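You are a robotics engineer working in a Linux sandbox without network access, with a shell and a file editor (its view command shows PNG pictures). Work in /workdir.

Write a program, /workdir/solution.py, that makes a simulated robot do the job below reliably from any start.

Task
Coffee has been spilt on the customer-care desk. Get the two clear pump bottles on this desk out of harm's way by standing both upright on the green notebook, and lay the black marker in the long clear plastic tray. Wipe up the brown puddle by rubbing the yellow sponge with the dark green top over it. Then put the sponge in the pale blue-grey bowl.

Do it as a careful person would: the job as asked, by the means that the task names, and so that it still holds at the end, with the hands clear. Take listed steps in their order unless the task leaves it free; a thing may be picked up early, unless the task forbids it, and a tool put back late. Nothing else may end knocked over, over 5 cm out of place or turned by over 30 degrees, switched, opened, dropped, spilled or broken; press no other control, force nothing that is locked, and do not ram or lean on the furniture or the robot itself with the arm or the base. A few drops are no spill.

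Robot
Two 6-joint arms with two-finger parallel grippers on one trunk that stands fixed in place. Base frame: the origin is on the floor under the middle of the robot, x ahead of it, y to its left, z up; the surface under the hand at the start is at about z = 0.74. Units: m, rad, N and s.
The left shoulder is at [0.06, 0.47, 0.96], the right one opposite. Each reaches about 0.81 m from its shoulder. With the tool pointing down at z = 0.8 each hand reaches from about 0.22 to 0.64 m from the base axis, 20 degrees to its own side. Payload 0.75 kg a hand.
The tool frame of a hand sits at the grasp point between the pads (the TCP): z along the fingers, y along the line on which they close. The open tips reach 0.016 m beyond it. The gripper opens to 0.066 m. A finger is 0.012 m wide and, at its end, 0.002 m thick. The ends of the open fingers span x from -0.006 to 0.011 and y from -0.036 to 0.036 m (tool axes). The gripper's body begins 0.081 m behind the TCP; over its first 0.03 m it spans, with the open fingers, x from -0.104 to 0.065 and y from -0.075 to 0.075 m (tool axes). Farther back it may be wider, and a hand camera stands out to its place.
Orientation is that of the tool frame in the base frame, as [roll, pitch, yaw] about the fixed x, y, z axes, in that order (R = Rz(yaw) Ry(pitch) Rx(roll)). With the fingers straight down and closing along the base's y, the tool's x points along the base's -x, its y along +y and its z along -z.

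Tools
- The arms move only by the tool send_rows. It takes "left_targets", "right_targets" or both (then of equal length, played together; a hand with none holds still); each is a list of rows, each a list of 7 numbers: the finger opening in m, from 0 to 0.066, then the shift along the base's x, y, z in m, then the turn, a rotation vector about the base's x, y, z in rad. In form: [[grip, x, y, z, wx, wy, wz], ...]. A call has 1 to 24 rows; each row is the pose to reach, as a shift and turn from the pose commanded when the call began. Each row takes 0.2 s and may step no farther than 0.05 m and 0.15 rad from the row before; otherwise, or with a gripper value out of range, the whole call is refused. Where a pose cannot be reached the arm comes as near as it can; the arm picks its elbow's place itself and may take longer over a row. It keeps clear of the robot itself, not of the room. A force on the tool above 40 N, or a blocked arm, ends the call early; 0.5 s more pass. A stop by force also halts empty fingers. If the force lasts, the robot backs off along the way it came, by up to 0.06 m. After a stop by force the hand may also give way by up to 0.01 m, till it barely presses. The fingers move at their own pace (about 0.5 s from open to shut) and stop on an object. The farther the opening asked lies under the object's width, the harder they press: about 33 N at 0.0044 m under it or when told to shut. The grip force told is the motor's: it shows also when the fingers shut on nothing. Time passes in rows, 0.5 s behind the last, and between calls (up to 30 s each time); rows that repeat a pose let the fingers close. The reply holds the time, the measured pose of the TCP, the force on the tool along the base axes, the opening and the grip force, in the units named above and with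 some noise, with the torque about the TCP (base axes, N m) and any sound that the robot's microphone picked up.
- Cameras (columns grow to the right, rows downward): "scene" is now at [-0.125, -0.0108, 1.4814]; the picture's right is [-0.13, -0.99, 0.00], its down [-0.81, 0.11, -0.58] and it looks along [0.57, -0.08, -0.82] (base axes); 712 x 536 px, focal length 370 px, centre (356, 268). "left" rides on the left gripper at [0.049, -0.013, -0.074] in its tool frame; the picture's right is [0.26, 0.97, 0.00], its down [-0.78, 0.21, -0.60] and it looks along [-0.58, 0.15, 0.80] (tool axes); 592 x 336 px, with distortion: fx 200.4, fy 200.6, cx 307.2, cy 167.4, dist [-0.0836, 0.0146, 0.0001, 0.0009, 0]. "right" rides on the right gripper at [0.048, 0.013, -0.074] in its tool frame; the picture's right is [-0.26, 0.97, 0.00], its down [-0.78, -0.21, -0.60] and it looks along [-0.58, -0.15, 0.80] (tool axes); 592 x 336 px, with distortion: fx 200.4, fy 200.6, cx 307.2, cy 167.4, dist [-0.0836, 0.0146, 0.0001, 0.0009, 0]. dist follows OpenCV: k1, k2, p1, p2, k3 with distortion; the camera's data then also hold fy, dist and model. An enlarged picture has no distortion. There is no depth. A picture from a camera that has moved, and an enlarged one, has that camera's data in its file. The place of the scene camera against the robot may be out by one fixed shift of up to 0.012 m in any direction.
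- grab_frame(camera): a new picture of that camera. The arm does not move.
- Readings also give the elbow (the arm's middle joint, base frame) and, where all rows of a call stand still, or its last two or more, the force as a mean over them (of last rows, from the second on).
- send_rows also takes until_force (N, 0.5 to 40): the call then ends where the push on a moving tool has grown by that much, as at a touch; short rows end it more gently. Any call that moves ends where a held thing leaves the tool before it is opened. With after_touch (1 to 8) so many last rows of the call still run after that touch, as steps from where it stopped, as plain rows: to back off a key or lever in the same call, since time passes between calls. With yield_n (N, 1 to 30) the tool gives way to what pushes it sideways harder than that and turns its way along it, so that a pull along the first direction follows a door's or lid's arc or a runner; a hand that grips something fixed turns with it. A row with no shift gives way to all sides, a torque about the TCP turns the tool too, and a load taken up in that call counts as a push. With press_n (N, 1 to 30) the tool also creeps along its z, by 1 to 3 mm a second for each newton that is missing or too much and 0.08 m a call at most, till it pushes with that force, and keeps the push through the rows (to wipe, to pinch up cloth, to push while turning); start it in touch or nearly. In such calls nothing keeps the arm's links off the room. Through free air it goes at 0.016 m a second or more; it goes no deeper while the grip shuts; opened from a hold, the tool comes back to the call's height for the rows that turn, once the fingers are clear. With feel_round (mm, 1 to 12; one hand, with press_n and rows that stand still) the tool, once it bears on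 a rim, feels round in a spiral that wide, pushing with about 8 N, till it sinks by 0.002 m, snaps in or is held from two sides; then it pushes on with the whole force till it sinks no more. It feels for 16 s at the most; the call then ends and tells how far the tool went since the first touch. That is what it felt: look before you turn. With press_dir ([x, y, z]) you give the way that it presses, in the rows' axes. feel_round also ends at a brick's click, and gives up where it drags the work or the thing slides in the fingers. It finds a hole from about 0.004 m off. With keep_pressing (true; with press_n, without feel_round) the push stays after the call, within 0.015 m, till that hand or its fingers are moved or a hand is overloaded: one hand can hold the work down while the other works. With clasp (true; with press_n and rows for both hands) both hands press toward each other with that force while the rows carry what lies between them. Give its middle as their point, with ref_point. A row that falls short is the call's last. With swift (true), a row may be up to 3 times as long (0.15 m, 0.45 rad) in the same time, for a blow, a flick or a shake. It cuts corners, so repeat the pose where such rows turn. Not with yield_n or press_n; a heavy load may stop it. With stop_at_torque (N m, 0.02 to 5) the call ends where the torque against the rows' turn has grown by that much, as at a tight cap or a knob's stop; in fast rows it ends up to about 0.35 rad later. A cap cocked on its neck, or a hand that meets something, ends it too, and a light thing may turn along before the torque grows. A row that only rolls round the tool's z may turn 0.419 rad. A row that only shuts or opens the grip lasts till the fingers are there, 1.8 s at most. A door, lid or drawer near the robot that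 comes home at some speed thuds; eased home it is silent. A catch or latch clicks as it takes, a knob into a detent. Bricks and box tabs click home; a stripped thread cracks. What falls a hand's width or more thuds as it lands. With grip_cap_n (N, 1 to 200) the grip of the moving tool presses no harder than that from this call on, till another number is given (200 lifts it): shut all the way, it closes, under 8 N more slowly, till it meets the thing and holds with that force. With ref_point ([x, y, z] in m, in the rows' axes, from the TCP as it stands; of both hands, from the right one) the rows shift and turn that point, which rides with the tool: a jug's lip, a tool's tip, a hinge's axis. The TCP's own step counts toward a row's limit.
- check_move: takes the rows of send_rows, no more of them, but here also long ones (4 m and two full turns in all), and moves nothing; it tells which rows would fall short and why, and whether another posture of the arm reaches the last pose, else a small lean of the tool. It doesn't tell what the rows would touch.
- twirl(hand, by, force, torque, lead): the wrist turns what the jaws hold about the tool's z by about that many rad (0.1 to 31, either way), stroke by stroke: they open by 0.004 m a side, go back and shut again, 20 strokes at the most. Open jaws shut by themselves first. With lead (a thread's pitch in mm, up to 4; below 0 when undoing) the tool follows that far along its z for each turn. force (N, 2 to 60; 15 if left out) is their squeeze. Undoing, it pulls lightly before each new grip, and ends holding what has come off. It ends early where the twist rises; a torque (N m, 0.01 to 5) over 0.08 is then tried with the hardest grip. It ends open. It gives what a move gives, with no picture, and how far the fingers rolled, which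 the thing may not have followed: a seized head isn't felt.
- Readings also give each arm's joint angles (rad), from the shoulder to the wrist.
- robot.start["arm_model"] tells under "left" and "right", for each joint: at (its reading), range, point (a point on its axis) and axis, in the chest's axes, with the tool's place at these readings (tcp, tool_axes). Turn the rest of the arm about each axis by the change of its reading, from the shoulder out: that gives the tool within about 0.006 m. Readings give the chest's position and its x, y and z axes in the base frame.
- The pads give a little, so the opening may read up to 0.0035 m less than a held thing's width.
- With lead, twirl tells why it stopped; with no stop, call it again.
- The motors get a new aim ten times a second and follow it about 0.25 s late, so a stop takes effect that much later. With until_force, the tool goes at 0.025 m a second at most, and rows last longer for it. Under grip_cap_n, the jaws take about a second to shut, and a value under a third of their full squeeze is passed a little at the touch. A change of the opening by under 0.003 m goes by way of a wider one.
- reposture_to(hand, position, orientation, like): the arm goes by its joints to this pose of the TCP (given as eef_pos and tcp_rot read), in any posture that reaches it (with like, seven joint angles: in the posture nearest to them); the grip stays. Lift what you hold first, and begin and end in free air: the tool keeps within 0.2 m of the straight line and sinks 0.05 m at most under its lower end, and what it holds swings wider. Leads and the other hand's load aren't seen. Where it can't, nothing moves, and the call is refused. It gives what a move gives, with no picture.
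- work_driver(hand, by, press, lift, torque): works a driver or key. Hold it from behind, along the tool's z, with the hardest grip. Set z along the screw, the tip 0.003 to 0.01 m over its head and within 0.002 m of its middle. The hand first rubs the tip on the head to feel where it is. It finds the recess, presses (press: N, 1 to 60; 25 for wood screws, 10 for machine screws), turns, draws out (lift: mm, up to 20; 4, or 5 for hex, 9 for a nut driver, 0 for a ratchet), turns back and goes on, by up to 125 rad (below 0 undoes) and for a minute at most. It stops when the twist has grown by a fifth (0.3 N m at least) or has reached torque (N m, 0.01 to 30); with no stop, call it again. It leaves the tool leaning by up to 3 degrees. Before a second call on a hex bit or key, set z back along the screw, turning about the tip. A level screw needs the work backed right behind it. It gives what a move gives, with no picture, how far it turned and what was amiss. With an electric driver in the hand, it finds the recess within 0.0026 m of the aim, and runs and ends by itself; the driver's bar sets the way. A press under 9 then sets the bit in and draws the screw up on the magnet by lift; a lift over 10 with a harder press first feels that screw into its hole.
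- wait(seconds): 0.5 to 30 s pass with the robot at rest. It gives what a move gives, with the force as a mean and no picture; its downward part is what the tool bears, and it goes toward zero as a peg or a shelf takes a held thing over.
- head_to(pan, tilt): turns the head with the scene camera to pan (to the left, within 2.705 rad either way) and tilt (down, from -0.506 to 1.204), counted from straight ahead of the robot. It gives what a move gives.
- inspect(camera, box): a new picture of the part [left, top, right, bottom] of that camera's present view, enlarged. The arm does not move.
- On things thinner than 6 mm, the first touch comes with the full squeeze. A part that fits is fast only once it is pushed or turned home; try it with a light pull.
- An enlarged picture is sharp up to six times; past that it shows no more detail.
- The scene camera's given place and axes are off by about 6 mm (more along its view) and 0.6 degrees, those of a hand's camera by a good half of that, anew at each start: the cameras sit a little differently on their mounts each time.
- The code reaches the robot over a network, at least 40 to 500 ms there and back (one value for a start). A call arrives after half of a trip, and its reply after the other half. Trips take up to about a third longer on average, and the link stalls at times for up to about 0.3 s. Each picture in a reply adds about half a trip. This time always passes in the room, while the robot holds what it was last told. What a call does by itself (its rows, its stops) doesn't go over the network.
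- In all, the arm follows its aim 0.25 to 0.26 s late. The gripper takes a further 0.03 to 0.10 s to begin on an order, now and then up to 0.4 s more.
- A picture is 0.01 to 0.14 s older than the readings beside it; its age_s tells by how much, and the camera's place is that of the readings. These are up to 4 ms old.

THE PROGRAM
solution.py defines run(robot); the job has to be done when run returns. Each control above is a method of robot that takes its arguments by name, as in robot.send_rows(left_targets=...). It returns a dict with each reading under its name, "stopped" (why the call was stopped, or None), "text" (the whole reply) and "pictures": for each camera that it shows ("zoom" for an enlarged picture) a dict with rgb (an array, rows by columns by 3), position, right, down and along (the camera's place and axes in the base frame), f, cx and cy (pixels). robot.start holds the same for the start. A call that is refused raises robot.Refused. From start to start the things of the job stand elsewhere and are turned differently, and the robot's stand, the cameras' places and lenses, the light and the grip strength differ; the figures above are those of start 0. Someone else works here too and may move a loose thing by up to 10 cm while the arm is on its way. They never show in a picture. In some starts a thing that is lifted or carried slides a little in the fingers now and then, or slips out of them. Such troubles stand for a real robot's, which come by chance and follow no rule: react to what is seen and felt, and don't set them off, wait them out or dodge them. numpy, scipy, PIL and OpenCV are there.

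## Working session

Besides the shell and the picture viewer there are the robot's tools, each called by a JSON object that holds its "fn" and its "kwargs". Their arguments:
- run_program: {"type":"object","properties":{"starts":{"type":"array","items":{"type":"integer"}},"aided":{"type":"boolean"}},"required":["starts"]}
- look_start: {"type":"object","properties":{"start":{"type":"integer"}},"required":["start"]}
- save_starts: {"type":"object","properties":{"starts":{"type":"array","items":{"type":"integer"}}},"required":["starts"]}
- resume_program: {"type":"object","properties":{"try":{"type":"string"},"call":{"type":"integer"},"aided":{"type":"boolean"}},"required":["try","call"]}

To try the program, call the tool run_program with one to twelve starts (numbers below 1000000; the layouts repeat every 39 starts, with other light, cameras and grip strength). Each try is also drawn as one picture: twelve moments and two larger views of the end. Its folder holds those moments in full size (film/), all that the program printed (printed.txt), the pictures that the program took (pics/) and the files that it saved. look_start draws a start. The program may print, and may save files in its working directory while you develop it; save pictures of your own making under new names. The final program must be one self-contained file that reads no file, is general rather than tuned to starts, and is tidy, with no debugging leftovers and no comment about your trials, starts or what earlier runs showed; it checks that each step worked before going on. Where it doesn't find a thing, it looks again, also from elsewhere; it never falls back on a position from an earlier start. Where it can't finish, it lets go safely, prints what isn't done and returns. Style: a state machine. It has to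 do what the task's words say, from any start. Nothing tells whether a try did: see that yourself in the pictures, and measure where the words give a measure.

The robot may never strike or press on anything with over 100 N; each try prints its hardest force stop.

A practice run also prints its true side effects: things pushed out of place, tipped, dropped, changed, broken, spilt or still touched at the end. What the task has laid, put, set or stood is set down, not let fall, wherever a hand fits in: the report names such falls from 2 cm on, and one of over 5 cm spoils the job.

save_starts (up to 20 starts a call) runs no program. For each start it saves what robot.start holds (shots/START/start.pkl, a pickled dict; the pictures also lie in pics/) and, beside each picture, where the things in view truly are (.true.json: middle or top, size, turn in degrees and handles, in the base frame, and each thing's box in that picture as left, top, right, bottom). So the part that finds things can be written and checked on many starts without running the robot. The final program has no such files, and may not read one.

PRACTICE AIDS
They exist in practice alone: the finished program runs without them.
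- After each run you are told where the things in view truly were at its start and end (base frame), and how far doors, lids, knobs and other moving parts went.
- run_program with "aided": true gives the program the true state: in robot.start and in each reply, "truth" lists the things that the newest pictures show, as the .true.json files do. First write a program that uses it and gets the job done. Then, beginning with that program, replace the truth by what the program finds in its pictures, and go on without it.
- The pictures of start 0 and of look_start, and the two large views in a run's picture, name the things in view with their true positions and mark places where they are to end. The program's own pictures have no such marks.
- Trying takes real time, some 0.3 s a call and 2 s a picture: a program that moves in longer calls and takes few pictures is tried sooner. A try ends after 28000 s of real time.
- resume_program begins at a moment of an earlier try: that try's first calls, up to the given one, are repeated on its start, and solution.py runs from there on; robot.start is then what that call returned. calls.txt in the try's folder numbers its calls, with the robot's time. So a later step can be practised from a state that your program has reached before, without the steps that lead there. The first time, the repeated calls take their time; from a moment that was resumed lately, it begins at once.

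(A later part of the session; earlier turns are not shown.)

```bash
cd /workdir/dev; cat src/c_see.py src/d_eyes.py
```

```text
# ---------------------------------------------------------------- pictures

class View:
    """A picture with its camera."""

    def __init__(self, picture, shift=0.0):
        self.rgb = cv2.GaussianBlur(np.asarray(picture["rgb"], np.float32), (0, 0), 0.6)
        self.eye = np.array(picture["position"]) + shift
        self.axes = np.array([picture["right"], picture["down"], picture["along"]]).T
        self.focal = np.array([picture["f"], picture.get("fy", picture["f"])])
        self.centre = np.array([picture["cx"], picture["cy"]]) - 0.5
        self.bend = picture.get("dist")
        self.bright = np.percentile(self.rgb[..., 1], 85)

    def pixels(self, points):
        """Columns and rows at which these points show."""
        local = self.axes.T @ np.reshape(points, (-1, 3)).T - (self.eye @ self.axes)[:, None]
        flat = local[:2] / np.maximum(local[2], 1e-3)
        if self.bend is not None:
            square = np.minimum((flat * flat).sum(0), 5.0)
            flat *= 1 + self.bend[0] * square + self.bend[1] * square * square
        return (flat * self.focal[:, None] + self.centre[:, None]).reshape(2, *np.shape(points)[:-1])

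    def sample(self, image, points):
        """The image's values where these points show; NaN outside it."""
        return map_coordinates(image, self.pixels(points)[::-1], order=1, cval=np.nan)

    def grain(self, place):
        """The size of a pixel at this place."""
        return np.linalg.norm(place - self.eye) / self.focal[0]

    def ratio(self, a, b):
        return np.log((self.rgb[..., a] + 15) / (self.rgb[..., b] + 15))


def ramp(value, low, high):
    return np.clip((value - low) / (high - low), 0, 1)


def green(view):
    return ramp(view.ratio(1, 0), 0.02, 0.3) * ramp(view.ratio(1, 2), 0.0, 0.08)


def brown(view):
    return ramp(view.ratio(0, 1), 0.15, 0.35) * ramp(view.ratio(1, 2), 0.05, 0.25)


def black(view):
    return ramp(view.rgb.max(2) / view.bright, 0.55, 0.2) * ramp(abs(view.ratio(0, 1)), 0.35, 0.2)


def dark(view):
    return -np.log(view.rgb.max(2) + 30)


def pale_blue(view):
    return view.ratio(2, 0) * 6 + ramp(view.rgb.min(2) / view.bright, 0.2, 0.4)


def white(view):
    return np.minimum(view.ratio(2, 0), 0.05) * 4 + np.log(view.rgb.min(2) + 30) * 3


def light(view):
    return np.log(view.rgb[..., 2] + 30) * 10


# ---------------------------------------------------------------- the things

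def drum(radius, low, high):
    ring = np.array([level(a) for a in np.linspace(0, 2 * np.pi, 32, endpoint=False)]) * radius
    return np.vstack([ring + UP * low, ring + UP * high])


def rod(radius, start, end):
    return drum(radius, start, end)[:, ::-1]


def slab(length, width, low, high):
    return np.array([[x * length / 2, y * width / 2, z]
                     for x in (-1, 1) for y in (-1, 1) for z in (low, high)])


# parts: convex pieces about an origin that lies `height` over the desk, x along
# the thing; tint: what sets it off; period: the turn after which it looks the
# same; stride: the step of a search; wire: only its rim shows, as a thin line.
Thing = namedtuple("Thing", "name parts height tint period stride least wire", defaults=[False])
PUMP = Thing("bottle", [drum(0.016, -0.01, 0.01), drum(0.0058, 0.0, 0.035), drum(0.0073, 0.0305, 0.046),
                        drum(0.012, 0.0435, 0.0485)], 0.17, white, 0, 0.003, 0.5)
NOTEBOOK = Thing("notebook", [slab(0.21, 0.149, -0.011, 0)], 0.012, green, np.pi, 0.012, 0.35)
SPONGE = Thing("sponge", [slab(0.09, 0.06, -0.007, 0)], 0.032, green, np.pi, 0.008, 0.6)
MARKER = Thing("marker", [rod(0.008, -0.0575, 0.03), rod(0.01, 0.018, 0.0575)], 0.009, black,
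               2 * np.pi, 0.005, 0.6)
TRAY = Thing("tray", [slab(0.213, 0.056, 0, 0)], 0.048, light, np.pi, 0.005, 0.4, True)
BOWL = Thing("bowl", [drum(0.077, 0, 0)], 0.056, pale_blue, 0, 0.01, 0.5)
THINGS = PUMP, NOTEBOOK, MARKER, TRAY, SPONGE, BOWL
FINGER = np.vstack([slab(0.0096, 0.0017, TIP, TIP) + [0.003, 0.034, 0],
                    slab(0.0218, 0.0144, -0.015, -0.015) + [0.0036, 0.0404, 0]])
OPEN_FINGERS = Thing("fingers", [FINGER, FINGER * [1, -1, 1]], 0, dark, 0, 0.005, 0.4)


class Sighting(namedtuple("Sighting", "place axes score")):
    @property
    def heading(self):
        return bearing(self.axes[:, 0])


def outline(parts, eye, count):
    """Points on the outline of convex parts seen from the eye, and the ways out of it."""
    ahead = unit(np.vstack(parts).mean(0) - eye)
    side = unit(np.cross(ahead, [0.6, 0.5, 0.62]))

    def flat(points):
        rays = points - eye
        return np.float32(rays @ np.c_[side, np.cross(ahead, side)] / (rays @ ahead)[:, None] * 1000)

    hulls = [part[cv2.convexHull(flat(part), returnPoints=False)[:, 0]] for part in parts]
    spacing = cv2.arcLength(cv2.convexHull(flat(np.vstack(hulls))), True) / count
    points, outward = [], []
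    for hull in hulls:
        ring = np.vstack([hull, hull[:1]])
        run = np.r_[0, np.cumsum(np.linalg.norm(np.diff(flat(ring), axis=0), axis=1))]
        marks = np.arange(spacing / 2, run[-1], spacing)
        edge = np.searchsorted(run, marks) - 1
        along = np.diff(ring, axis=0)[edge]
        spots = ring[edge] + along * ((marks - run[edge]) / np.diff(run)[edge])[:, None]
        others = [flat(other) for other in hulls if other is not hull]
        free = [all(cv2.pointPolygonTest(other, spot.tolist(), False) < 0 for other in others)
                for spot in flat(spots)]
        points.append(spots[free])
        outward.append(unit(np.cross(along, spots - eye))[free])
    return np.vstack(points), np.vstack(outward)


def contrast(view, image, points, steps, wire, crest=None):
    """How clearly the image falls off from each point by its step, from -1 to 1."""
    inner, outer = view.sample(image, points - steps), view.sample(image, points + steps)
    if wire:
        inner, outer = view.sample(image if crest is None else crest, points), np.maximum(inner, outer)
    return np.nan_to_num(inner - outer)


def scan(view, image, thing, centre, reach):
    """The likeliest poses of a thing on a grid about the centre."""
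    stride = thing.stride
    grid = np.meshgrid(*[np.arange(-(r // stride), r // stride + 1) * stride for r in reach])
    places = centre + np.stack(grid, -1).reshape(-1, 3)
    crest = cv2.dilate(image, np.ones((2 * int(0.6 * stride / view.grain(centre) + 0.5) + 1,) * 2))
    shown = view.sample(crest, places)
    places = places[shown > (0.3 if thing.tint in (green, black) else -np.inf)]
    if thing.period:
        eye = UP * 10
        turns = np.arange(0, thing.period, 1.3 * stride / abs(np.vstack(thing.parts)).max())
        headings = np.tile(turns[:, None], len(places))
    else:
        eye = np.array([-apart(view.eye, centre), 0, view.eye[2] - centre[2]])
        headings = bearing((places - view.eye).T)[None]
    points, outward = outline(thing.parts, eye, 28 if thing.period else 48)
    scores = []
    for row in headings:
        axes = Rotation.from_rotvec(np.outer(row[:1] if thing.period else row, -UP)).as_matrix()
        fall = contrast(view, crest if thing.wire else image, places[:, None] + points @ axes,
                        outward @ axes * stride * (2 if thing.wire else 0.9), thing.wire)
        scores.append(np.tanh(2 * fall).mean(1))
    scores, guesses = np.array(scores), []
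    while len(guesses) < 8 and scores.size and scores.max() > 0.1:
        row, best = np.unravel_index(scores.argmax(), scores.shape)
        guesses.append(Sighting(places[best], turn(UP * headings[row, best]), scores[row, best]))
        alike = abs(wrap(headings - headings[row, best])) < 0.5
        scores[alike & (np.linalg.norm(places - places[best], axis=1) < 6 * stride)] = 0
    return guesses


def refine(view, image, thing, guess, give):
    """Pull an outline onto the picture's edges; give: how freely it shifts and turns."""
    place, axes = guess.place, guess.axes
    grain, moved = view.grain(place), np.zeros(6)
    margin = max(1.5 * grain, 0.003) if thing.wire else max(1.2 * grain, 0.001)
    for share in (1.5, 1.2, 0.8, 0.5, 0.3, 0.3):
        span = max(share * thing.stride, 2 * grain)
        points, outward = (a @ axes.T for a in outline(thing.parts, (view.eye - place) @ axes, 120))
        offsets = np.linspace(-span, span, 25)
        fall = contrast(view, image, place + points[:, None] + outward[:, None] * offsets[:, None],
                        outward[:, None] * margin, thing.wire)
        fall = fall * (1 - 0.4 * (offsets / span) ** 2)
        edges, clear = offsets[fall.argmax(1)], ramp(fall.max(1), 0.05, 0.5)
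        slopes = np.c_[outward, np.cross(points, outward)] * give
        change = np.zeros(6)
        for _ in range(5):
            weight = clear / (1 + ((edges - slopes @ change) / (0.3 * span)) ** 2) / span ** 2
            change = np.linalg.solve(slopes.T * weight @ slopes + np.eye(6),
                                     slopes.T * weight @ edges - moved)
        moved += change
        place, axes = place + (change * give)[:3], turn((change * give)[3:]) @ axes
    return Sighting(place, axes, float(np.tanh(2 * fall[:, abs(offsets) <= margin].max(1)).mean()))


FLAT = np.array([0.05, 0.05, 0, 0, 0, 0.5])
LOOSE = np.array([0.05, 0.05, 0.01, 0.04, 0.04, 0.5])


def distinct(fits):
    """One match for each place, the best first."""
    found = []
    for fit in sorted(fits, key=lambda fit: -fit.score):
        if all(apart(fit.place, other.place) > 0.045 for other in found):
            found.append(fit)
    return found


def search(view, thing, centre, reach, give=FLAT):
    """All separate matches of a thing within reach of the centre."""
    image = thing.tint(view)
    return distinct(refine(view, image, thing, guess, give) for guess in scan(view, image, thing, centre, reach))


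# ---------------------------------------------------------------- the cameras

def desk_grid(centre, reach, step):
    """Points on the desk, in a square about the centre."""
    offsets = np.arange(-reach, reach, step)
    return at(centre, DESK) + np.stack(np.meshgrid(offsets, offsets, [0.0]), -1)[:, :, 0]


def puddle_in(view, centre, reach):
    """The desk points under the largest brown patch that has bare desk round it."""
    step = 0.002
    grid = desk_grid(centre, reach, step)
    wet = np.uint8(view.sample(brown(view), grid) > 0.5)
    bare = view.sample(view.rgb.min(2), grid) > 0.45 * view.bright
    count, labels = cv2.connectedComponents(cv2.morphologyEx(wet, cv2.MORPH_CLOSE, np.ones((3, 3))))
    areas = np.bincount(labels.ravel()) * step ** 2
    for label in sorted(range(1, count), key=lambda label: -areas[label]):
        if 0.0012 < areas[label] < 0.015:
            patch = np.uint8(labels == label)
            ring = cv2.dilate(patch, np.ones((11, 11))) > cv2.dilate(patch, np.ones((5, 5)))
            if bare[ring].mean() > 0.65 and cv2.erode(patch, np.ones((11, 11))).any():
                return grid[patch > 0]
    return None


class Eyes:
    """The cameras. What the head sees is shifted to agree with what a hand saw last."""

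    TILES = np.array([[0.48, -0.22, 0.83], [0.48, 0.27, 0.83]])
    PANS = (0.0, 0.4, -0.4)

    def __init__(self, robot):
        self.robot = robot
        self.shift = np.zeros(3)
        self.known, self.mounts = {}, {}
        self.pan = self.whole = None

    def face(self, pan):
        if pan != self.pan:
            self.robot.head_to(pan=pan, tilt=0.83)
            self.pan, self.whole = pan, View(self.robot.grab_frame(camera="scene")["pictures"]["scene"])

    def zoom(self, place, focal=1400):
        size = np.array(self.whole.rgb.shape[1::-1])
        half = size / 2 * self.whole.focal / focal
        middle = np.clip(self.whole.pixels(place), half, size - half)
        box = np.round(np.r_[middle - half, middle + half]).astype(int).tolist()
        return View(self.robot.inspect(camera="scene", box=box)["pictures"]["zoom"], self.shift)

    def near(self, thing, place, reach=0.125):
        """Good matches of a thing in a close view of a place."""
        centre = at(place, DESK + thing.height)
        view = self.zoom(centre, 1000 if thing is NOTEBOOK else 1400)
        return [fit for fit in search(view, thing, centre, (reach, reach, 0)) if fit.score > thing.least]

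    def anywhere(self, thing, count):
        """The best matches on the whole desk, each confirmed in a close view."""
        hints, found = [], []
        for tile in self.TILES:
            hints += search(self.zoom(tile, 780), thing, at(tile, DESK + thing.height), (0.3, 0.33, 0))
        for hint in distinct(hints)[:count + 2]:
            if len(found) < count or hint.score > found[count - 1].score - 0.1:
                found = distinct(found + self.near(thing, hint.place, 0.025))
        return found

    def find(self, thing, count=1):
        """Look where a thing was last seen, then everywhere; tell whether it is found."""
        found = []
        for seen in self.known.get(thing.name, []):
            if len(found) < count:
                found = distinct(found + self.near(thing, seen.place))
        for pan in self.PANS:
            if len(found) < count:
                self.face(pan)
                found = distinct(found + self.anywhere(thing, count))
        if len(found) >= count:
            self.known[thing.name] = found[:count]
        return len(found) >= count

    def glance(self, thing):
        """Where a thing is now; if an arm hides it, where it was last seen."""
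        before = self[thing]
        seen = (self.near(thing, before.place) or [before])[0]
        if abs(wrap(seen.heading - before.heading)) > np.pi / 2:
            seen = seen._replace(axes=turn(UP * np.pi) @ seen.axes)
        self.known[thing.name] = [seen]
        return seen

    def __getitem__(self, thing):
        return self.known[thing.name][0]

    def puddle(self):
        for pan in self.PANS:
            self.face(pan)
            for tile in self.TILES:
                hint = puddle_in(self.zoom(tile, 780), tile, 0.3)
                wet = None if hint is None else puddle_in(self.zoom(hint.mean(0)), hint.mean(0), 0.13)
                if wet is not None:
                    return wet
        return None

    def stains(self, wet):
        """The desk points, at and round a puddle's place, that are still browner than the desk."""
        view, grid = self.zoom(wet.mean(0)), desk_grid(wet.mean(0), 0.1, 0.002)
        tint = view.sample(cv2.GaussianBlur(view.ratio(0, 2), (0, 0), 2), grid)
        warm = view.sample(view.ratio(0, 1), grid)
        bare = view.sample(view.rgb.min(2), grid) > 0.45 * view.bright
        close = KDTree(wet).query(grid)[0] < 0.025
        stained = close & (tint > np.median(tint[bare]) + 0.13) & (warm > np.median(warm[bare]) + 0.03)
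        return grid[cv2.morphologyEx(np.uint8(stained), cv2.MORPH_OPEN, np.ones((3, 3))) > 0]

    def hand_view(self, arm):
        """A hand camera's view, its mount corrected by where the open fingers show."""
        view = View(self.robot.grab_frame(camera=arm.side)["pictures"][arm.side])
        score, mount = self.mounts.get(arm.side, (OPEN_FINGERS.least, np.zeros(3)))
        if arm.gap > OPEN - 0.001 and arm.pose.pitch > 1:
            fit = refine(view, dark(view), OPEN_FINGERS, Sighting(arm.place, arm.axes, 0),
                         np.array([0.005, 0.005, 0.005, 0, 0, 0]))
            if fit.score > score:
                mount = (arm.place - fit.place) @ arm.axes
                self.mounts[arm.side] = fit.score, mount
        view.eye = view.eye + arm.axes @ mount
        return view

    def peer(self, arm, thing, place, reach):
        """A thing as the hand sees it, or None."""
        fits = search(self.hand_view(arm), thing, place, reach, LOOSE)
        return fits[0] if fits and fits[0].score > thing.least else None

    def agree(self, thing, by_head, by_hand):
        """Shift the head's view of everything so that it sees this thing where the hand does."""
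        def miss(place):
            ray = place - (self.whole.eye + self.shift)
            return by_hand - place - ray * (by_hand[2] - place[2]) / ray[2]

        change = miss(by_head)
        if np.linalg.norm(change) > 0.012:
            again = self.near(thing, by_hand, 0.035)
            change = miss(again[0].place) if again else np.zeros(3)
        self.shift = self.shift + change
        self.known = {name: [seen._replace(place=seen.place + change) for seen in sightings]
                      for name, sightings in self.known.items()}
```

```bash
cd /workdir/dev; cat src/e_plan.py
```

```text
# ---------------------------------------------------------------- planning

# Balls (x, y, z, radius) that enclose the hand, in the tool's frame.
FINGER_BALLS = np.array([[0.003, 0.0, 0.012, 0.005], [0.004, 0.004, -0.015, 0.013],
                         [0.004, 0.008, -0.05, 0.022]])
BODY_BALLS = np.array([[0, -0.052, -0.1, 0.03], [0, 0, -0.1, 0.035], [0, 0.052, -0.1, 0.03],
                       [0.046, 0, -0.09, 0.024], [-0.07, 0, -0.115, 0.038],
                       [0, 0, -0.15, 0.04], [0, 0, -0.2, 0.042]])
# Balls that enclose a held thing, from the TCP: x along the heading, z up.
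EMPTY = np.zeros((0, 4))
HELD_BOTTLE = np.array([[0, 0, z, 0.037] for z in (-0.145, -0.08, 0.01)])
HELD_MARKER = np.array([[x, 0, -0.011, 0.012] for x in np.linspace(-0.055, 0.055, 7)])
HELD_SPONGE = np.array([[x, y, -0.014, 0.016] for x in (-0.032, 0, 0.032) for y in (-0.017, 0.017)])
PLATE_EDGE = 0.185                # the robot's own base plate overhangs the desk up to here
PLATE = np.array([[PLATE_EDGE - 50, 0, 0.835, 50]])
FAR = 0.572                       # the farthest that a wrist goes from its shoulder with ease


def posts(thing, seen):
    """Upright cylinders (x, y, top, radius) that enclose a thing."""
    length, width, top, radius = {"bottle": (0, 0, 0.975, 0.037), "bowl": (0, 0, 0.796, 0.078),
                                  "tray": (0.17, 0, 0.788, 0.032), "sponge": (0.036, 0, 0.772, 0.034),
                                  "marker": (0.1, 0, 0.762, 0.013),
                                  "notebook": (0.19, 0.135, 0.753, 0.014)}[thing.name]
    xs, ys = (np.linspace(-size / 2, size / 2, int(np.ceil(size / 0.025)) + 1) for size in (length, width))
    return np.array([[*(seen.place + seen.axes @ [x, y, 0])[:2], top, radius] for x in xs for y in ys])


def clearance(arm, poses, obstacles, gap, held=EMPTY):
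    """The least distance of the hand, its forearm and its load from the obstacles."""
    fingers = FINGER_BALLS + [0, gap / 2, 0, 0]
    hand, balls = np.vstack([fingers, fingers * [1, -1, 1, 1], BODY_BALLS]), []
    for pose in poses:
        wrist = arm.wrist(pose)
        forearm = arm.shoulder + wrist + np.outer([0.06, 0.12], UP * 0.25 - unit(wrist))
        balls += [np.c_[pose.place + hand[:, :3] @ arm.tool(pose).T, hand[:, 3]],
                  np.c_[forearm, [0.035, 0.035]],
                  np.c_[pose.place + held[:, :3] @ turn(UP * arm.heading(pose)).T, held[:, 3]]]
    balls = np.vstack(balls)[:, None]
    beside = np.linalg.norm(balls[..., :2] - obstacles[:, :2], axis=2) - obstacles[:, 3]
    above = balls[..., 2] - obstacles[:, 2]
    free = np.where((beside > 0) & (above > 0), np.hypot(beside, above), np.maximum(beside, above))
    return (free - balls[..., 3]).min()


def lack(value, wanted, scale):
    """A cost for having less than is wanted."""
    return (np.maximum(wanted - value, 0) / scale) ** 2


def strain(arm, poses, obstacles, gap, held=EMPTY):
    """How awkward these poses are: near obstacles, or near the ends of the arm's range."""
    stretches = [arm.stretch(pose) for pose in poses]
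    return (lack(clearance(arm, poses, obstacles, gap, held), 0.022, 0.008)
            + lack(FAR - max(stretches), 0.02, 0.012) + lack(FAR - max(stretches), -0.008, 0.002)
            + lack(min(stretches), 0.22, 0.025) + lack(2.7, max(abs(pose.swing) for pose in poses), 0.05))


def within_reach(arm, pose):
    while arm.stretch(pose) > 0.585 and apart(pose.place, arm.shoulder) > 0.2:
        pose = shifted(pose, -0.002 * level(bearing(pose.place - arm.shoulder)))
    return pose


def route(arm, goal, obstacles, held):
    """The lowest way to a pose that keeps clear of the obstacles."""
    start = arm.pose

    def raised(pose, height):
        return within_reach(arm, pose._replace(place=at(pose.place, max(pose.place[2], height))))

    def room(way):
        return clearance(arm, lined([start, *way], 0.02), obstacles, arm.gap, held)

    ways = [[goal]] + [[raised(start, z), raised(goal, z), goal] for z in (0.8, 0.84, 0.9, 1.02)]
    enough = min(0.018, clearance(arm, [start, goal], obstacles, arm.gap, held) - 0.002)
    return next((way for way in ways if room(way) > enough), None) or max(ways, key=room)


def inset(notebook, place):
    """How far inside the notebook's edge a place lies."""
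    return (np.array([0.105, 0.0745]) - abs((place - notebook.place) @ notebook.axes)[..., :2]).min(-1)


def carry_way(arm, start, end, obstacles):
    """The cost and the corners of the best level way for a held bottle."""
    aside = np.cross(UP, level(bearing(end.place - start.place)))
    options = []
    for detour in (0, 0.06, -0.06, 0.12, -0.12, 0.18, -0.18):
        way = [start, start._replace(place=(start.place + end.place) / 2 + aside * detour), end]
        options.append((strain(arm, lined(way, 0.04), obstacles, 0.032, HELD_BOTTLE) + 8 * abs(detour), way))
        if options[-1][0] < 1:
            break
    return min(options, key=lambda option: option[0])


Haul = namedtuple("Haul", "cost arm pitch source spot")


def plan_haul(arms, source, spot, obstacles):
    """The best arm and pitch for taking a bottle by its collar from one place to another."""
    options = []
    for arm in arms:
        for pitch in np.radians([30, 20, 42, 54, 66]):
            ends = [Pose(at(source, 0.915), pitch, 0.0), Pose(at(spot, 0.925), pitch, 0.0)]
            ends += [shifted(pose, -0.04 * arm.tool(pose)[:, 2]) for pose in ends]
            cost = strain(arm, ends, obstacles, OPEN) + ((pitch - np.radians(30)) / 0.3) ** 2
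            options.append(Haul(cost, arm, pitch, source, spot))
    best = min(options, key=lambda haul: haul.cost)
    start, end = (Pose(at(place, 0.935), best.pitch, 0.0) for place in (source, spot))
    return best._replace(cost=best.cost + 0.5 * carry_way(best.arm, start, end, obstacles)[0])


def spot_cost(notebook, spots, worked):
    """Bottles belong well inside the notebook and away from where the hand will work."""
    cost = lack(inset(notebook, spots), 0.06, 0.008) + lack(spots[..., 0] - PLATE_EDGE, 0.06, 0.006)
    for place in worked:
        cost = cost + lack(np.linalg.norm((spots - place)[..., :2], axis=-1), 0.17, 0.02)
    return cost


def with_bottles(obstacles, places):
    return np.vstack([obstacles] + [posts(PUMP, Sighting(place, np.eye(3), 1)) for place in places])


def plan_bottles(arms, waiting, standing, notebook, obstacles, worked):
    """The next haul, chosen so that the one after it goes well too."""
    grid = np.array([[x, y, 0] for x in np.arange(-5, 6) * 0.012 for y in np.arange(-3, 4) * 0.014])
    spots = notebook.place + grid @ notebook.axes.T
    costs = spot_cost(notebook, spots, worked)
    if len(waiting) == 1:
        for other in standing:
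            costs = costs + lack(np.linalg.norm((spots - other)[:, :2], axis=1), 0.1, 0.008)
        hauls = [(plan_haul(arms, waiting[0], spots[k], with_bottles(obstacles, standing)), costs[k])
                 for k in np.argsort(costs)[:12]]
    else:
        pairs = costs + costs[:, None] + lack(np.linalg.norm(spots - spots[:, None], axis=2), 0.1, 0.008)
        hauls = []
        for i, j in zip(*np.unravel_index(np.argsort(pairs, None)[:30], pairs.shape)):
            for first, second in (waiting, waiting[::-1]):
                later = plan_haul(arms, second, spots[j], with_bottles(obstacles, [spots[i]]))
                hauls.append((plan_haul(arms, first, spots[i], with_bottles(obstacles, [second])),
                              pairs[i, j] + min(later.cost, 40)))
    haul = min(hauls, key=lambda option: option[0].cost + option[1])[0]
    return haul._replace(spot=(haul.spot - notebook.place) @ notebook.axes)


def best_facing(arm, places, pitch, headings, obstacles, gap, held=EMPTY):
    """The cost and the pose of the easiest of these headings at the first place."""
    options = []
    for heading in headings:
        poses = [arm.facing(place, pitch, heading) for place in places]
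        options.append((strain(arm, poses, obstacles, gap, held) + 0.2 * abs(poses[0].swing), poses[0]))
    return min(options, key=lambda option: option[0])


def plan_grasp(arms, stages):
    """The arm and grasp pose that suit all stages: (places, headings, obstacles, gap, held)."""
    options = []
    for arm in arms:
        for lean in np.radians([0, 10, 20, 30]):
            plans = [best_facing(arm, places, DOWN - lean, *rest) for places, *rest in stages]
            options.append((sum(cost for cost, _ in plans) + (lean / 0.25) ** 2, arm, plans[0][1]))
    return min(options, key=lambda option: option[0])


def plan_strokes(arm, middle, wet, obstacles):
    """Zigzag strokes that cover the wet points, cut short where they would touch something."""
    heading = arm.heading(middle)
    axes = turn(UP * heading)
    along, across, _ = ((wet - middle.place) @ axes).T
    strokes = []
    for lane in np.linspace(across.min() + 0.005, across.max() - 0.005, 5):
        covered = along[abs(across - lane) < 0.02]
        half = max(np.ptp(covered) / 2 - 0.015, 0.022)
        for end in (covered.min() + covered.max()) / 2 + np.array([half, -half]):
            for share in np.linspace(1, 0, 11):
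                pose = arm.facing(middle.place + share * axes @ [end, lane, 0], middle.pitch, heading)
                if arm.stretch(pose) < 0.58 and clearance(arm, [pose], obstacles, arm.gap, HELD_SPONGE) > 0.004:
                    break
            strokes.append(pose)
    return strokes


def both_ways(seen):
    return [seen.heading, seen.heading + np.pi]


ANY_WAY = np.radians(np.arange(0, 360, 15))
```

```bash
cd /workdir/dev; cat src/f_job.py
```

```text
# ---------------------------------------------------------------- the job

BOTTLES, MARKING, WIPING, STOWING = GOALS = (
    "standing both bottles on the notebook", "laying the marker in the tray",
    "wiping up the puddle", "putting the sponge in the bowl")
TRIES = {BOTTLES: 8, MARKING: 6, WIPING: 6, STOWING: 5}


class Job:
    """The state machine: each state does one step and returns the next state."""

    def __init__(self, robot):
        self.robot = robot
        self.arms = [Arm(robot, "left"), Arm(robot, "right")]
        self.eyes = Eyes(robot)
        self.goal, self.tries = BOTTLES, Counter()
        self.held = EMPTY
        self.haul = self.grasp = self.collar = self.puddle = None
        self.sag = 0.0
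        self.wipes = 0

    def run(self):
        state = self.begin
        while state:
            try:
                state = state()
            except (Setback, self.robot.Refused) as trouble:
                print(f"Setback in {state.__name__}: {trouble}")
                self.tries["setbacks"] += 1
                if self.tries["setbacks"] > 16:
                    state = self.give_up
                else:
                    state = self.recover

    # ------------------------------------------------------------ helpers

    def obstacles(self, *but):
        return np.vstack([PLATE] + [posts(thing, seen) for thing in THINGS
                                    if not any(thing is other for other in but)
                                    for seen in self.eyes.known.get(thing.name, [])])

    def travel(self, pose, *but):
        self.arm.go(*route(self.arm, pose, self.obstacles(*but), self.held),
                    step=0.02 if len(self.held) else 0.035)

    def park(self):
        for self.arm in self.arms:
            if np.linalg.norm(self.arm.place - self.arm.rest.place) > 0.03:
                self.arm.grip = OPEN
                self.travel(self.arm.rest)

    def locate(self, thing, count=1):
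        """Find a thing with the head; failing that, let each hand look from above."""
        if not self.eyes.find(thing, count):
            hints = []
            for self.arm in self.arms:
                self.travel(Pose(self.arm.rest.place * [0.85, 0.45, 1], DOWN, 0.0))
                middle = np.array([0.48, self.arm.place[1] / 2, DESK + thing.height])
                hints += search(self.eyes.hand_view(self.arm), thing, middle, (0.3, 0.35, 0))[:2]
                self.park()
            found = distinct([fit for hint in hints for fit in self.eyes.near(thing, hint.place)])
            if len(found) < count:
                self.tries[self.goal] += 2
                raise Setback(f"a {thing.name} is not to be seen")
            self.eyes.known[thing.name] = found[:count]
        return self.eyes[thing]

    def home_in(self, thing, place, reach):
        seen = self.eyes.peer(self.arm, thing, place, reach)
        if seen is None:
            raise Setback(f"the hand does not see the {thing.name} where it was")
        return seen

    def check_grip(self, thing, narrowest, widest):
        if not narrowest < self.arm.gap < widest:
            raise Setback(f"the fingers are {self.arm.gap:.3f} m apart, which does not fit the {thing.name}")

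    def let_go(self, opening, back):
        """Open the fingers and draw them back along their length."""
        arm = self.arm
        self.held, arm.load = EMPTY, 0.0
        arm.go(arm.pose, learn=False)
        arm.jaws(opening, grip_cap_n=200)
        arm.go(within_reach(arm, shifted(arm.pose, -back * arm.axes[:, 2])), step=0.012)

    # ------------------------------------------------------------ deciding

    def begin(self):
        for arm in self.arms:
            self.eyes.hand_view(arm)
            arm.anchor()
            arm.go(within_reach(arm, arm.pose._replace(place=at(arm.place, 1.08))), arm.rest)
        self.eyes.face(0.0)
        return self.survey

    def survey(self):
        """Look at the desk with the hands clear and take up the first goal that is not met."""
        self.park()
        if self.tries[self.goal] > TRIES[self.goal]:
            return self.give_up
        for thing in THINGS:
            self.locate(thing, 2 if thing is PUMP else 1)
        if self.puddle is None:
            wet = self.eyes.puddle()
            if wet is None:
                self.tries[self.goal] += 2
                raise Setback("the puddle is not to be seen")
            self.puddle = wet - self.eyes.shift
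        if self.bottles()[0]:
            self.goal, state = BOTTLES, self.fetch_bottle
        elif not self.marker_in_tray():
            self.goal, state = MARKING, self.fetch_marker
        elif self.needs_wiping():
            self.goal, state = WIPING, self.fetch_sponge
        elif apart(self.eyes[SPONGE].place, self.eyes[BOWL].place) > 0.03:
            self.goal, state = STOWING, self.fetch_sponge
        else:
            return self.finish
        self.tries[self.goal] += 1
        return state if self.tries[self.goal] <= TRIES[self.goal] else self.give_up

    @property
    def wet(self):
        return self.puddle + self.eyes.shift

    def bottles(self):
        """The collars of the bottles that wait on the desk and of those on the notebook."""
        waiting, standing = [], []
        for seen in self.eyes.known[PUMP.name]:
            ray = seen.place - self.eyes.whole.eye
            raised = seen.place + ray * NOTEBOOK.height / ray[2]
            if inset(self.eyes[NOTEBOOK], raised) > 0.025:
                standing.append(raised)
            else:
                waiting.append(seen.place)
        return waiting, standing

    def marker_in_tray(self):
        marker, tray = self.eyes[MARKER], self.eyes[TRAY]
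        along, across, _ = abs((marker.place - tray.place) @ tray.axes)
        return along < 0.06 and across < 0.022 and abs(wrap(marker.heading - tray.heading, np.pi)) < 0.35

    def needs_wiping(self):
        return self.wipes == 0 or len(self.eyes.stains(self.wet)) > 25

    def recover(self):
        """Set down whatever is held, right where it is, and draw the hand back."""
        arm = self.arm
        if len(self.held) and arm.gap > 0.006:
            arm.lower(arm.pose, self.grasp.place[2] - 0.005)
        self.let_go(max(arm.grip, min(arm.gap + 0.035, OPEN)), 0.07 if arm.place[2] < 1 else 0)
        return self.survey

    def give_up(self):
        if len(self.held):
            with suppress(Setback, self.robot.Refused):
                self.recover()
        print("Not done:", "; ".join(GOALS[GOALS.index(self.goal):]))

    def finish(self):
        print("Done:", "; ".join(GOALS))

    # ------------------------------------------------------------ the bottles

    def plan_haul(self, arms, waiting, standing):
        return plan_bottles(arms, waiting, standing, self.eyes[NOTEBOOK], self.obstacles(PUMP, NOTEBOOK),
                            [self.wet.mean(0), self.eyes[SPONGE].place])

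    def fetch_bottle(self):
        """Close in on a bottle's collar, guided by the hand's camera, and grip it."""
        haul = self.haul = self.plan_haul(self.arms, *self.bottles())
        arm = self.arm = haul.arm

        def before(collar, back):
            outward = level(bearing(collar - arm.shoulder))
            return Pose(collar + UP * 0.004 - outward * (back + 0.001), haul.pitch, 0.0)

        self.travel(shifted(before(haul.source, 0.075), UP * 0.02))
        arm.go(before(haul.source, 0.06), step=0.012)
        collar = self.home_in(PUMP, haul.source, (0.036, 0.036, 0.021)).place
        self.eyes.agree(PUMP, haul.source, collar)
        for back in (0.025, 0, 0, 0):
            arm.settle(before(collar, back), 0.004 if back else 0.002)
            collar = self.home_in(PUMP, collar, (0.015, 0.015, 0.009)).place
            if np.linalg.norm(arm.place - before(collar, 0).place) < 0.003:
                break
        self.grasp, self.collar, self.sag = arm.pose, collar - arm.place, 0.0
        self.eyes.known[PUMP.name].sort(key=lambda seen: apart(seen.place, collar))
        arm.jaws(0.0, grip_cap_n=200)
        self.check_grip(PUMP, 0.025, 0.037)
        self.held, arm.load = HELD_BOTTLE, 3.0
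        return self.carry_bottle

    def watch_bottle(self):
        """See how far the bottle has sunk in the fingers."""
        arm = self.arm
        self.check_grip(PUMP, 0.007, 0.04)
        seen = self.eyes.peer(arm, PUMP, arm.place + self.collar - UP * 0.018, (0.009, 0.009, 0.03))
        if seen:
            self.sag = max((arm.place + self.collar - seen.place)[2], 0.0)
        elif arm.gap < 0.025:
            self.sag = max(self.sag, 0.035)

    def bear_bottle(self, place):
        """Take the bottle to a place, keeping its foot just higher than the notebook."""
        for _ in range(3):
            sag = self.sag
            self.arm.go(self.grasp._replace(place=at(place, self.grasp.place[2] + 0.029 + sag)), step=0.01)
            self.watch_bottle()
            if self.sag < sag + 0.005:
                break

    def carry_bottle(self):
        """Carry the bottle in short legs, as it may slide, till it hangs over the notebook."""
        arm, spot = self.arm, self.haul.spot
        self.bear_bottle(arm.place)
        other = self.eyes.known[PUMP.name][1].place
        obstacles = with_bottles(self.obstacles(PUMP, NOTEBOOK), [other])
        for _ in range(4):
            notebook = self.eyes.glance(NOTEBOOK)
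            start = self.grasp._replace(place=arm.place)
            end = start._replace(place=at(notebook.place + notebook.axes @ spot, arm.place[2]))
            if apart(start.place, end.place) < 0.008:
                return self.stand_bottle
            cost, way = carry_way(arm, start, end, obstacles)
            for pose in lined(way, 0.045):
                self.bear_bottle(pose.place)
        raise Setback("the notebook does not stay under the bottle")

    def stand_bottle(self):
        arm = self.arm
        standing = self.grasp.place[2] + NOTEBOOK.height + self.sag
        arm.lower(self.grasp._replace(place=at(arm.place, standing + 0.012)), standing - 0.02, give=0.003)
        self.eyes.known[PUMP.name][0] = self.eyes[PUMP]._replace(place=arm.place + self.collar)
        self.let_go(OPEN, 0.08)
        return self.survey

    # ------------------------------------------------------------ the marker

    def fetch_marker(self):
        """Grip the marker by its middle, with the fingertips just off the desk."""
        marker, tray = self.eyes[MARKER], self.eyes[TRAY]
        _, arm, pose = plan_grasp(self.arms, [
            ([at(marker.place, 0.76), at(marker.place, 0.83)], both_ways(marker), self.obstacles(MARKER), 0.04),
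            ([at(tray.place, 0.83)], both_ways(tray), self.obstacles(MARKER, TRAY), 0.02)])
        self.arm, arm.grip, heading = arm, 0.04, arm.heading(pose)
        self.travel(arm.facing(at(marker.place, 0.85) - 0.02 * level(heading), pose.pitch, heading))
        seen = self.home_in(MARKER, marker.place, (0.04, 0.04, 0))
        for height in (0.815, 0.79):
            heading += wrap(seen.heading - heading, np.pi)
            arm.settle(arm.facing(at(seen.place, height), pose.pitch, heading), 0.004)
            seen = self.home_in(MARKER, seen.place, (0.015, 0.015, 0))
        self.eyes.agree(MARKER, marker.place, at(seen.place, marker.place[2]))
        pose = arm.facing(seen.place + UP * 0.018, pose.pitch, heading)
        arm.lower(pose, 0.735, give=0.003)
        arm.go(shifted(arm.pose, UP * 0.0015), learn=False)
        self.grasp = arm.pose
        arm.jaws(0.0, grip_cap_n=200)
        self.check_grip(MARKER, 0.011, 0.025)
        self.held = HELD_MARKER
        return self.lay_marker

    def lay_marker(self):
        """Lower the marker as deep into the tray as the fingers can still open."""
        arm, desk = self.arm, self.grasp.place[2]
        arm.go(shifted(arm.pose, UP * 0.02), step=0.01)
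        for _ in range(4):
            self.check_grip(MARKER, 0.011, 0.025)
            tray = self.eyes.glance(TRAY)
            _, pose = best_facing(arm, [at(tray.place, desk + 0.065)], self.grasp.pitch, both_ways(tray),
                                  self.obstacles(MARKER, TRAY), 0.02)
            if apart(arm.place, tray.place) < 0.006:
                break
            self.travel(pose, MARKER)
            arm.settle(pose)
        arm.lower(pose._replace(place=at(pose.place, desk + 0.035)), desk + 0.016)
        holding = arm.gap
        for _ in range(4):
            arm.jaws(holding + 0.0055)
            if arm.gap > holding + 0.004:
                break
            arm.jaws(0.0)
            arm.go(shifted(arm.pose, UP * 0.005), learn=False)
        self.eyes.known[MARKER.name] = [self.eyes[TRAY]]
        self.let_go(arm.grip, 0.07)
        return self.survey

    # ------------------------------------------------------------ the sponge

    def fetch_sponge(self):
        """Centre the open fingers on the sponge, which only just fits between them, and grip it."""
        sponge, bowl = self.eyes[SPONGE], self.eyes[BOWL]
        _, arm, pose = plan_grasp(self.arms, [
            ([at(sponge.place, 0.768), at(sponge.place, 0.83)], both_ways(sponge),
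             self.obstacles(SPONGE, NOTEBOOK), OPEN),
            (self.round_puddle(), ANY_WAY, self.obstacles(SPONGE, NOTEBOOK), 0.034),
            ([at(bowl.place, 0.772), at(bowl.place, 0.84)], ANY_WAY, self.obstacles(SPONGE, BOWL), OPEN)])
        self.arm, heading = arm, arm.heading(pose)
        self.travel(arm.facing(at(sponge.place, 0.86) - 0.01 * level(heading), pose.pitch, heading))
        seen = self.home_in(SPONGE, sponge.place, (0.04, 0.04, 0))
        for height in (0.045, 0.026, 0.026, 0.026):
            heading += wrap(seen.heading - heading, np.pi)
            arm.settle(arm.facing(seen.place + UP * height, pose.pitch, heading))
            seen = self.home_in(SPONGE, seen.place, (0.016, 0.016, 0))
            if height < 0.03 and abs((seen.place - arm.place) @ arm.axes[:, 1]) < 0.0012:
                break
        self.eyes.agree(SPONGE, sponge.place, at(seen.place, sponge.place[2]))
        arm.go(arm.facing(seen.place - UP * 0.005, pose.pitch, heading), step=0.005, learn=False)
        self.grasp = arm.pose
        arm.jaws(0.0, grip_cap_n=11)
        self.check_grip(SPONGE, 0.012, 0.058)
        self.held = HELD_SPONGE
        return self.wipe if self.goal == WIPING else self.stow_sponge

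    def round_puddle(self):
        return [at(self.wet.mean(0) + 0.025 * level(way), 0.766) for way in ANY_WAY[::4]]

    def wipe(self):
        """Press the sponge on the desk and rub it to and fro over the whole puddle."""
        arm, desk = self.arm, self.grasp.place[2]
        _, pose = best_facing(arm, self.round_puddle(), self.grasp.pitch, ANY_WAY,
                              self.obstacles(SPONGE, NOTEBOOK), arm.gap, HELD_SPONGE)
        middle = arm.facing(at(self.wet.mean(0), desk), pose.pitch, arm.heading(pose))
        strokes = plan_strokes(arm, middle, self.wet, self.obstacles(SPONGE))
        arm.go(shifted(arm.pose, UP * max(desk + 0.025 - arm.place[2], 0)), step=0.01)
        self.travel(shifted(middle, UP * 0.025), SPONGE)
        self.check_grip(SPONGE, 0.012, 0.058)
        arm.lower(shifted(middle, UP * 0.01), desk - 0.018, give=0.003)
        press = UP * (arm.place[2] - 0.005 - desk)
        for way in (strokes, strokes[::-1]):
            arm.go(*[shifted(pose, press) for pose in [*way, middle]], step=0.01, learn=False)
            self.check_grip(SPONGE, 0.012, 0.058)
        self.wipes += 1
        return self.stow_sponge

    def stow_sponge(self):
        """Take the sponge over the bowl and, if the desk is clean, set it down inside."""
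        arm, desk = self.arm, self.grasp.place[2]
        arm.go(shifted(arm.pose, UP * 0.025), step=0.01)
        for _ in range(4):
            self.check_grip(SPONGE, 0.012, 0.058)
            bowl = self.eyes.glance(BOWL)
            _, pose = best_facing(arm, [at(bowl.place, desk + 0.075), at(bowl.place, desk)], self.grasp.pitch,
                                  ANY_WAY, self.obstacles(SPONGE, BOWL), OPEN)
            if apart(arm.place, bowl.place) < 0.008:
                break
            self.travel(pose, SPONGE)
        if self.wipes < 3 and self.needs_wiping():
            return self.wipe
        arm.lower(arm.pose._replace(place=at(pose.place, desk + 0.02)), desk - 0.012, give=0.003)
        self.eyes.known[SPONGE.name] = [bowl]
        self.let_go(OPEN, 0.08)
        return self.survey


def run(robot):
    Job(robot).run()
```

```bash
cd /workdir/dev; cat spy.py lib.py pv.py t1.py t4.py e7.py build.sh; ls ../runs; nproc
```

```text
# ---- development harness
import pickle, time, traceback
np.set_printoptions(precision=4,suppress=True,linewidth=200)
WALL=Counter(); CNT=Counter(); LOG=[]; OUT=open('out.txt','w',buffering=1); SPY=None
NAMES={'bottle':['front sanitizer bottle pump','back sanitizer bottle pump'],'notebook':['notebook'],'sponge':['sponge'],'marker':['marker'],'tray':['acrylic pen tray'],'bowl':['plastic bowl']}
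def say(*a): print(SPY.n,*a,file=OUT)
class Spy:
    def __init__(s,r): s.r=r; s.start=r.start; s.Refused=r.Refused; s.T={}; s.n=0; s.last=r.start; s.note(r.start); s.state=''
    def note(s,x):
        for t in x.get('truth',[]):
            if 'centre' in t: s.T[t['name']]=t
        if 'left_eef_pos' in x: s.last=x
    def __getattr__(s,n):
        def f(**k):
            t=time.time(); x=getattr(s.r,n)(**k); s.n+=1; s.note(x); WALL[s.state,n]+=time.time()-t; CNT[s.state,n]+=1
            if n in('inspect','grab_frame'): s.pic='%03d_%s'%(s.n+1,list(x['pictures'])[0])
            if n=='send_rows':
                for l in x['text'].split('\n'):
                    if any(w in l.lower() for w in('sound','heard','thud','short','stop')): say('TEXT',l[:200])
            return x
        return f
def trues(th): return [np.array(SPY.T[n]['handles'][0])-UP*.048 if th is PUMP else np.array(SPY.T[n]['centre']) for n in NAMES[th.name] if n in SPY.T]
_search=search
def search(view,thing,centre,reach,give=FLAT):
    F=_search(view,thing,centre,reach,give); tr=trues(thing)
    LOG.append(dict(pic=SPY.pic,eye=view.eye,thing=thing.name,centre=centre,reach=reach,give=give,T=dict(SPY.T),state=SPY.state,fits=[tuple(f) for f in F]))
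    say(' see',SPY.pic,thing.name,*['%.2f%s'%(f.score,'' if not tr else '*' if min(apart(f.place,t) for t in tr)<.035 else '') for f in F[:4]],*([F[0].place,'h%.0f'%np.degrees(F[0].heading),'tilt%.1f'%np.degrees(np.arccos(min(1,F[0].axes[2,2])))] if F else []),*([min((F[0].place-t for t in tr),key=np.linalg.norm)] if F and tr else []))
    if tr and ORACLE:
        F=[f._replace(score=max(f.score,thing.least+.01)) for f in F if min(apart(f.place,t) for t in tr)<.035]
        for t in tr:
            if (abs(t-centre)[:2]<np.array(reach[:2])+.01).all() and all(apart(f.place,t)>.035 for f in F):
                say('  ORACLE'); y=SPY.T[NAMES[thing.name][0]].get('yaw',0)+(90 if thing in(NOTEBOOK,MARKER) else 0) if thing.name in('tray','notebook','marker') else 0
                F.append(Sighting(at(t,t[2] if give is LOOSE and thing is PUMP else centre[2]),turn(UP*np.radians(y)),thing.least+.01))
    return F
def _wrap(cls,name,fmt):
    g=getattr(cls,name)
    def f(s,*a,**k):
        r=g(s,*a,**k); say(*fmt(s,a,r)); return r
    f.__name__=name; setattr(cls,name,f)
_wrap(Arm,'go',lambda s,a,r:('  go',s.side[0],a[-1].place,'p%.0f s%.0f'%(np.degrees(a[-1].pitch),np.degrees(a[-1].swing)),'n%d'%len(a),'err',np.round((s.place-a[-1].place)*1000,1),'F',SPY.last[s.side+'_ft_force'],'gap',s.gap))
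_wrap(Arm,'jaws',lambda s,a,r:(' jaws',a[0],'gap',s.gap,s.squeeze))
_wrap(Arm,'lower',lambda s,a,r:(' lower',r,s.place))
_wrap(Eyes,'agree',lambda s,a,r:(' shift',s.shift,'mounts',{k:(round(v[0],2),v[1]) for k,v in s.mounts.items()}))
_wrap(Eyes,'stains',lambda s,a,r:(LOG.append(dict(pic=SPY.pic,thing='stains',wet=a[0],shift=s.shift)) or ' stains',SPY.pic,len(r)))
_wrap(Eyes,'puddle',lambda s,a,r:(' puddle',SPY.pic,None if r is None else (len(r),r.mean(0))))
_wrap(Job,'watch_bottle',lambda s,a,r:(' sag %.4f'%s.sag,s.arm.gap))
def _state(name):
    g=getattr(Job,name)
    def f(s):
        SPY.state=name; say('STATE',name,'t=%.0f'%SPY.last['time'],'cpu %.0f'%time.process_time())
        try: return g(s)
        except Exception as e: say('SETBACK',repr(e)); raise
    f.__name__=name; setattr(Job,name,f)
for n in 'begin survey recover give_up finish fetch_bottle carry_bottle stand_bottle fetch_marker lay_marker fetch_sponge wipe stow_sponge'.split(): _state(n)
ORACLE=True
def run(robot):
    global SPY
    SPY=Spy(robot)
    try: Job(SPY).run()
    finally: pickle.dump(LOG,open('log.pkl','wb')); say('WALL',time.strftime('%H:%M:%S'),'cpu %.0f'%time.process_time(),*['%s/%s %d:%.0fs'%(k[0],k[1][:4],CNT[k],v) for k,v in WALL.items() if v>3])
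import glob,pickle,sys,time
for f in sorted(glob.glob('/workdir/dev/src/*.py')): exec(compile(open(f).read(),f,'exec'))
from common import truth,start
from mont import mont
np.set_printoptions(precision=3,suppress=True,linewidth=200)
NAMES={'bottle':['front sanitizer bottle','back sanitizer bottle'],'notebook':['notebook'],'sponge':['sponge'],'marker':['marker'],'tray':['acrylic pen tray'],'bowl':['plastic bowl']}
def draw(im,v,th,s,col=(255,0,255)):
    p,o=outline(th.parts,(v.eye-s.place)@s.axes,60)
    for u in v.pixels(s.place+p@s.axes.T).T: cv2.circle(im,tuple(int(x) for x in np.round(u)),1,col,-1)
    cv2.putText(im,'%.2f'%s.score,tuple(int(x) for x in v.pixels(s.place)),0,.45,col,1)
import json,os
TH={t.name:t for t in THINGS}
def rundir(r): return sorted(glob.glob(f'/workdir/runs/{r}*'))[0]
def pics(r):
    """pictures in call order, keyed by call number"""
    d=rundir(r); F=sorted((f for f in glob.glob(d+'/pics/*.png') if not os.path.basename(f).startswith('000')),key=lambda f:int(os.path.basename(f).split('_')[0]))
    C=[int(l.split()[0]) for l in open(d+'/calls.txt') if 'inspect' in l or 'grab_frame' in l]
    assert len(F)==len(C),(len(F),len(C)); return dict(zip(C,F))
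def load(f):
    p=json.load(open(f[:-4]+'.json')); p['rgb']=cv2.imread(f)[...,::-1].copy(); return p
def log(r):
    P=pics(r); L=pickle.load(open(rundir(r)+'/log.pkl','rb'))
    for l in L: l['n']=int(l['pic'].split('_')[0])-1; l['file']=P[l['n']]
    return L
def view(l):
    v=View(load(l['file']))
    if 'eye' in l: v.eye=l['eye']
    else: v.eye=v.eye+l['shift']
    return v
from lib import *
P=pics(sys.argv[1]); ims=[]
for n in sys.argv[4:]:
    im=cv2.imread(P[int(n)]); cv2.putText(im,n,(5,25),0,.9,(0,255,255),2); ims.append(im)
mont(ims,'a.png',int(sys.argv[2]),float(sys.argv[3]))
from lib import *
for s in map(int,sys.argv[1:]):
    v=View(start(s)['pictures']['scene']); T=truth(s); line=f'{s:2d}'
    for th in (PUMP,NOTEBOOK,SPONGE,MARKER,TRAY,BOWL):
        t=time.time(); F=search(v,th,np.array([.48,.03,DESK+th.height]),(.3,.58,0))
        tr=[T[n]['centre'] for n in NAMES[th.name] if n in T]
        good=[max([f.score for f in F if apart(f.place,c)<.035],default=0) for c in tr]
        bad=max([f.score for f in F if all(apart(f.place,c)>.035 for c in tr)],default=0)
        line+=f' | {th.name[:4]} '+','.join('%.2f'%g for g in good)+' (%.2f) %.0fs'%(bad,time.time()-t)
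    print(line)
from lib import *
class R: start=start(0)
arms=[Arm(R,s) for s in ('left','right')]
a=arms[1]
for p in (Pose(np.array([.4,0,.8]),1.2,.7),Pose(np.array([.3,-.2,.9]),.5,0),Pose(np.array([.3,-.2,.8]),DOWN,-2)):
    pl,ax=a.forward(a.inverse(p)); print(a.inverse(p),abs(pl-p.place).max(),abs(ax-a.tool(p)).max())
print(a.inverse(a.pose),a.posture)
for s in range(39):
    T=truth(s); tr=T.get('acrylic pen tray')
    if tr is None: continue
    S=lambda n,d=0:Sighting(np.array(T[n]['centre']),turn(UP*np.radians(T[n].get('yaw',0)+d)),1)
    pud=np.array(tr['centre'])+turn(UP*np.radians(tr['yaw']-180))@[.028,.3,0]
    k=np.array(T['sponge']['corners']); d=max(k[1]-k[0],k[2]-k[1],key=lambda d:np.hypot(*d[:2])); sp=S('sponge',np.degrees(bearing(d)))
    nb=S('notebook',90); bw=S('plastic bowl'); ty=S('acrylic pen tray'); mk=Sighting(S('marker').place,ty.axes@turn(UP*DOWN),1)
    ob=np.vstack([PLATE,posts(BOWL,bw),posts(TRAY,ty),posts(SPONGE,sp)]); B=[S(n).place for n in NAMES['bottle']]
    t=time.time(); h=plan_bottles(arms,B,[],nb,ob,[pud,sp.place]); rest=[b for b in B if b is not h.source]; h2=plan_bottles(arms,rest,[h.spot],nb,ob,[pud,sp.place])
    f=lambda h:'%s %2.0f c%4.1f in%.3f st%.3f'%(h.arm.side[0],np.degrees(h.pitch),h.cost,inset(nb,h.spot),max(h.arm.stretch(Pose(at(p,.93),h.pitch,0)) for p in (h.source,h.spot)))
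    o=with_bottles(PLATE,[h.spot,h2.spot]); V=np.vstack
    m=plan_grasp(arms,[([at(mk.place,.76),at(mk.place,.83)],both_ways(mk),V([o,posts(BOWL,bw),posts(TRAY,ty)]),.04),([at(ty.place,.776),at(ty.place,.83)],both_ways(ty),V([o,posts(BOWL,bw)]),.02)])
    w=plan_grasp(arms,[([at(sp.place,.768),at(sp.place,.83)],both_ways(sp),V([o,posts(BOWL,bw)]),OPEN),([at(pud+.025*level(x),.766) for x in np.arange(6)*1.047],ANY_WAY,V([o,posts(BOWL,bw)]),.034),([at(bw.place,.772),at(bw.place,.84)],ANY_WAY,o,OPEN)])
    g=lambda m:'%s %2.0f sw%4.0f c%4.1f'%(m[1].side[0],np.degrees(m[2].pitch),np.degrees(m[2].swing),m[0])
    print(f'{s:2d}',f(h),'|',f(h2),'d%.3f'%apart(h.spot,h2.spot),'| mk',g(m),'| sp',g(w),'%.0fs'%(time.time()-t))
def survey(s):
    SPY.state='survey'; e=s.eyes
    def keep(v,tag): LOG.append(dict(pic=SPY.pic,eye=v.eye,thing=tag,T=SPY.T,state='data'))
    for t in e.TILES: keep(e.zoom(t,780),'tile')
    for th in (PUMP,MARKER,SPONGE):
        for t in trues(th): keep(e.zoom(t),'close '+th.name)
Job.survey=survey
cd /workdir/dev; cat src/*.py spy.py > ../solution.py; python -m py_compile ../solution.py; rm -rf ../__pycache__
003_start0
004_start0
004_start39
004_start78
005_start0
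006_start0
007_start0
007_start1
007_start20
008_start0
009_start39
010_start0
011_start1
012_start10
012_start14
012_start17
012_start26
012_start29
012_start36
2
```

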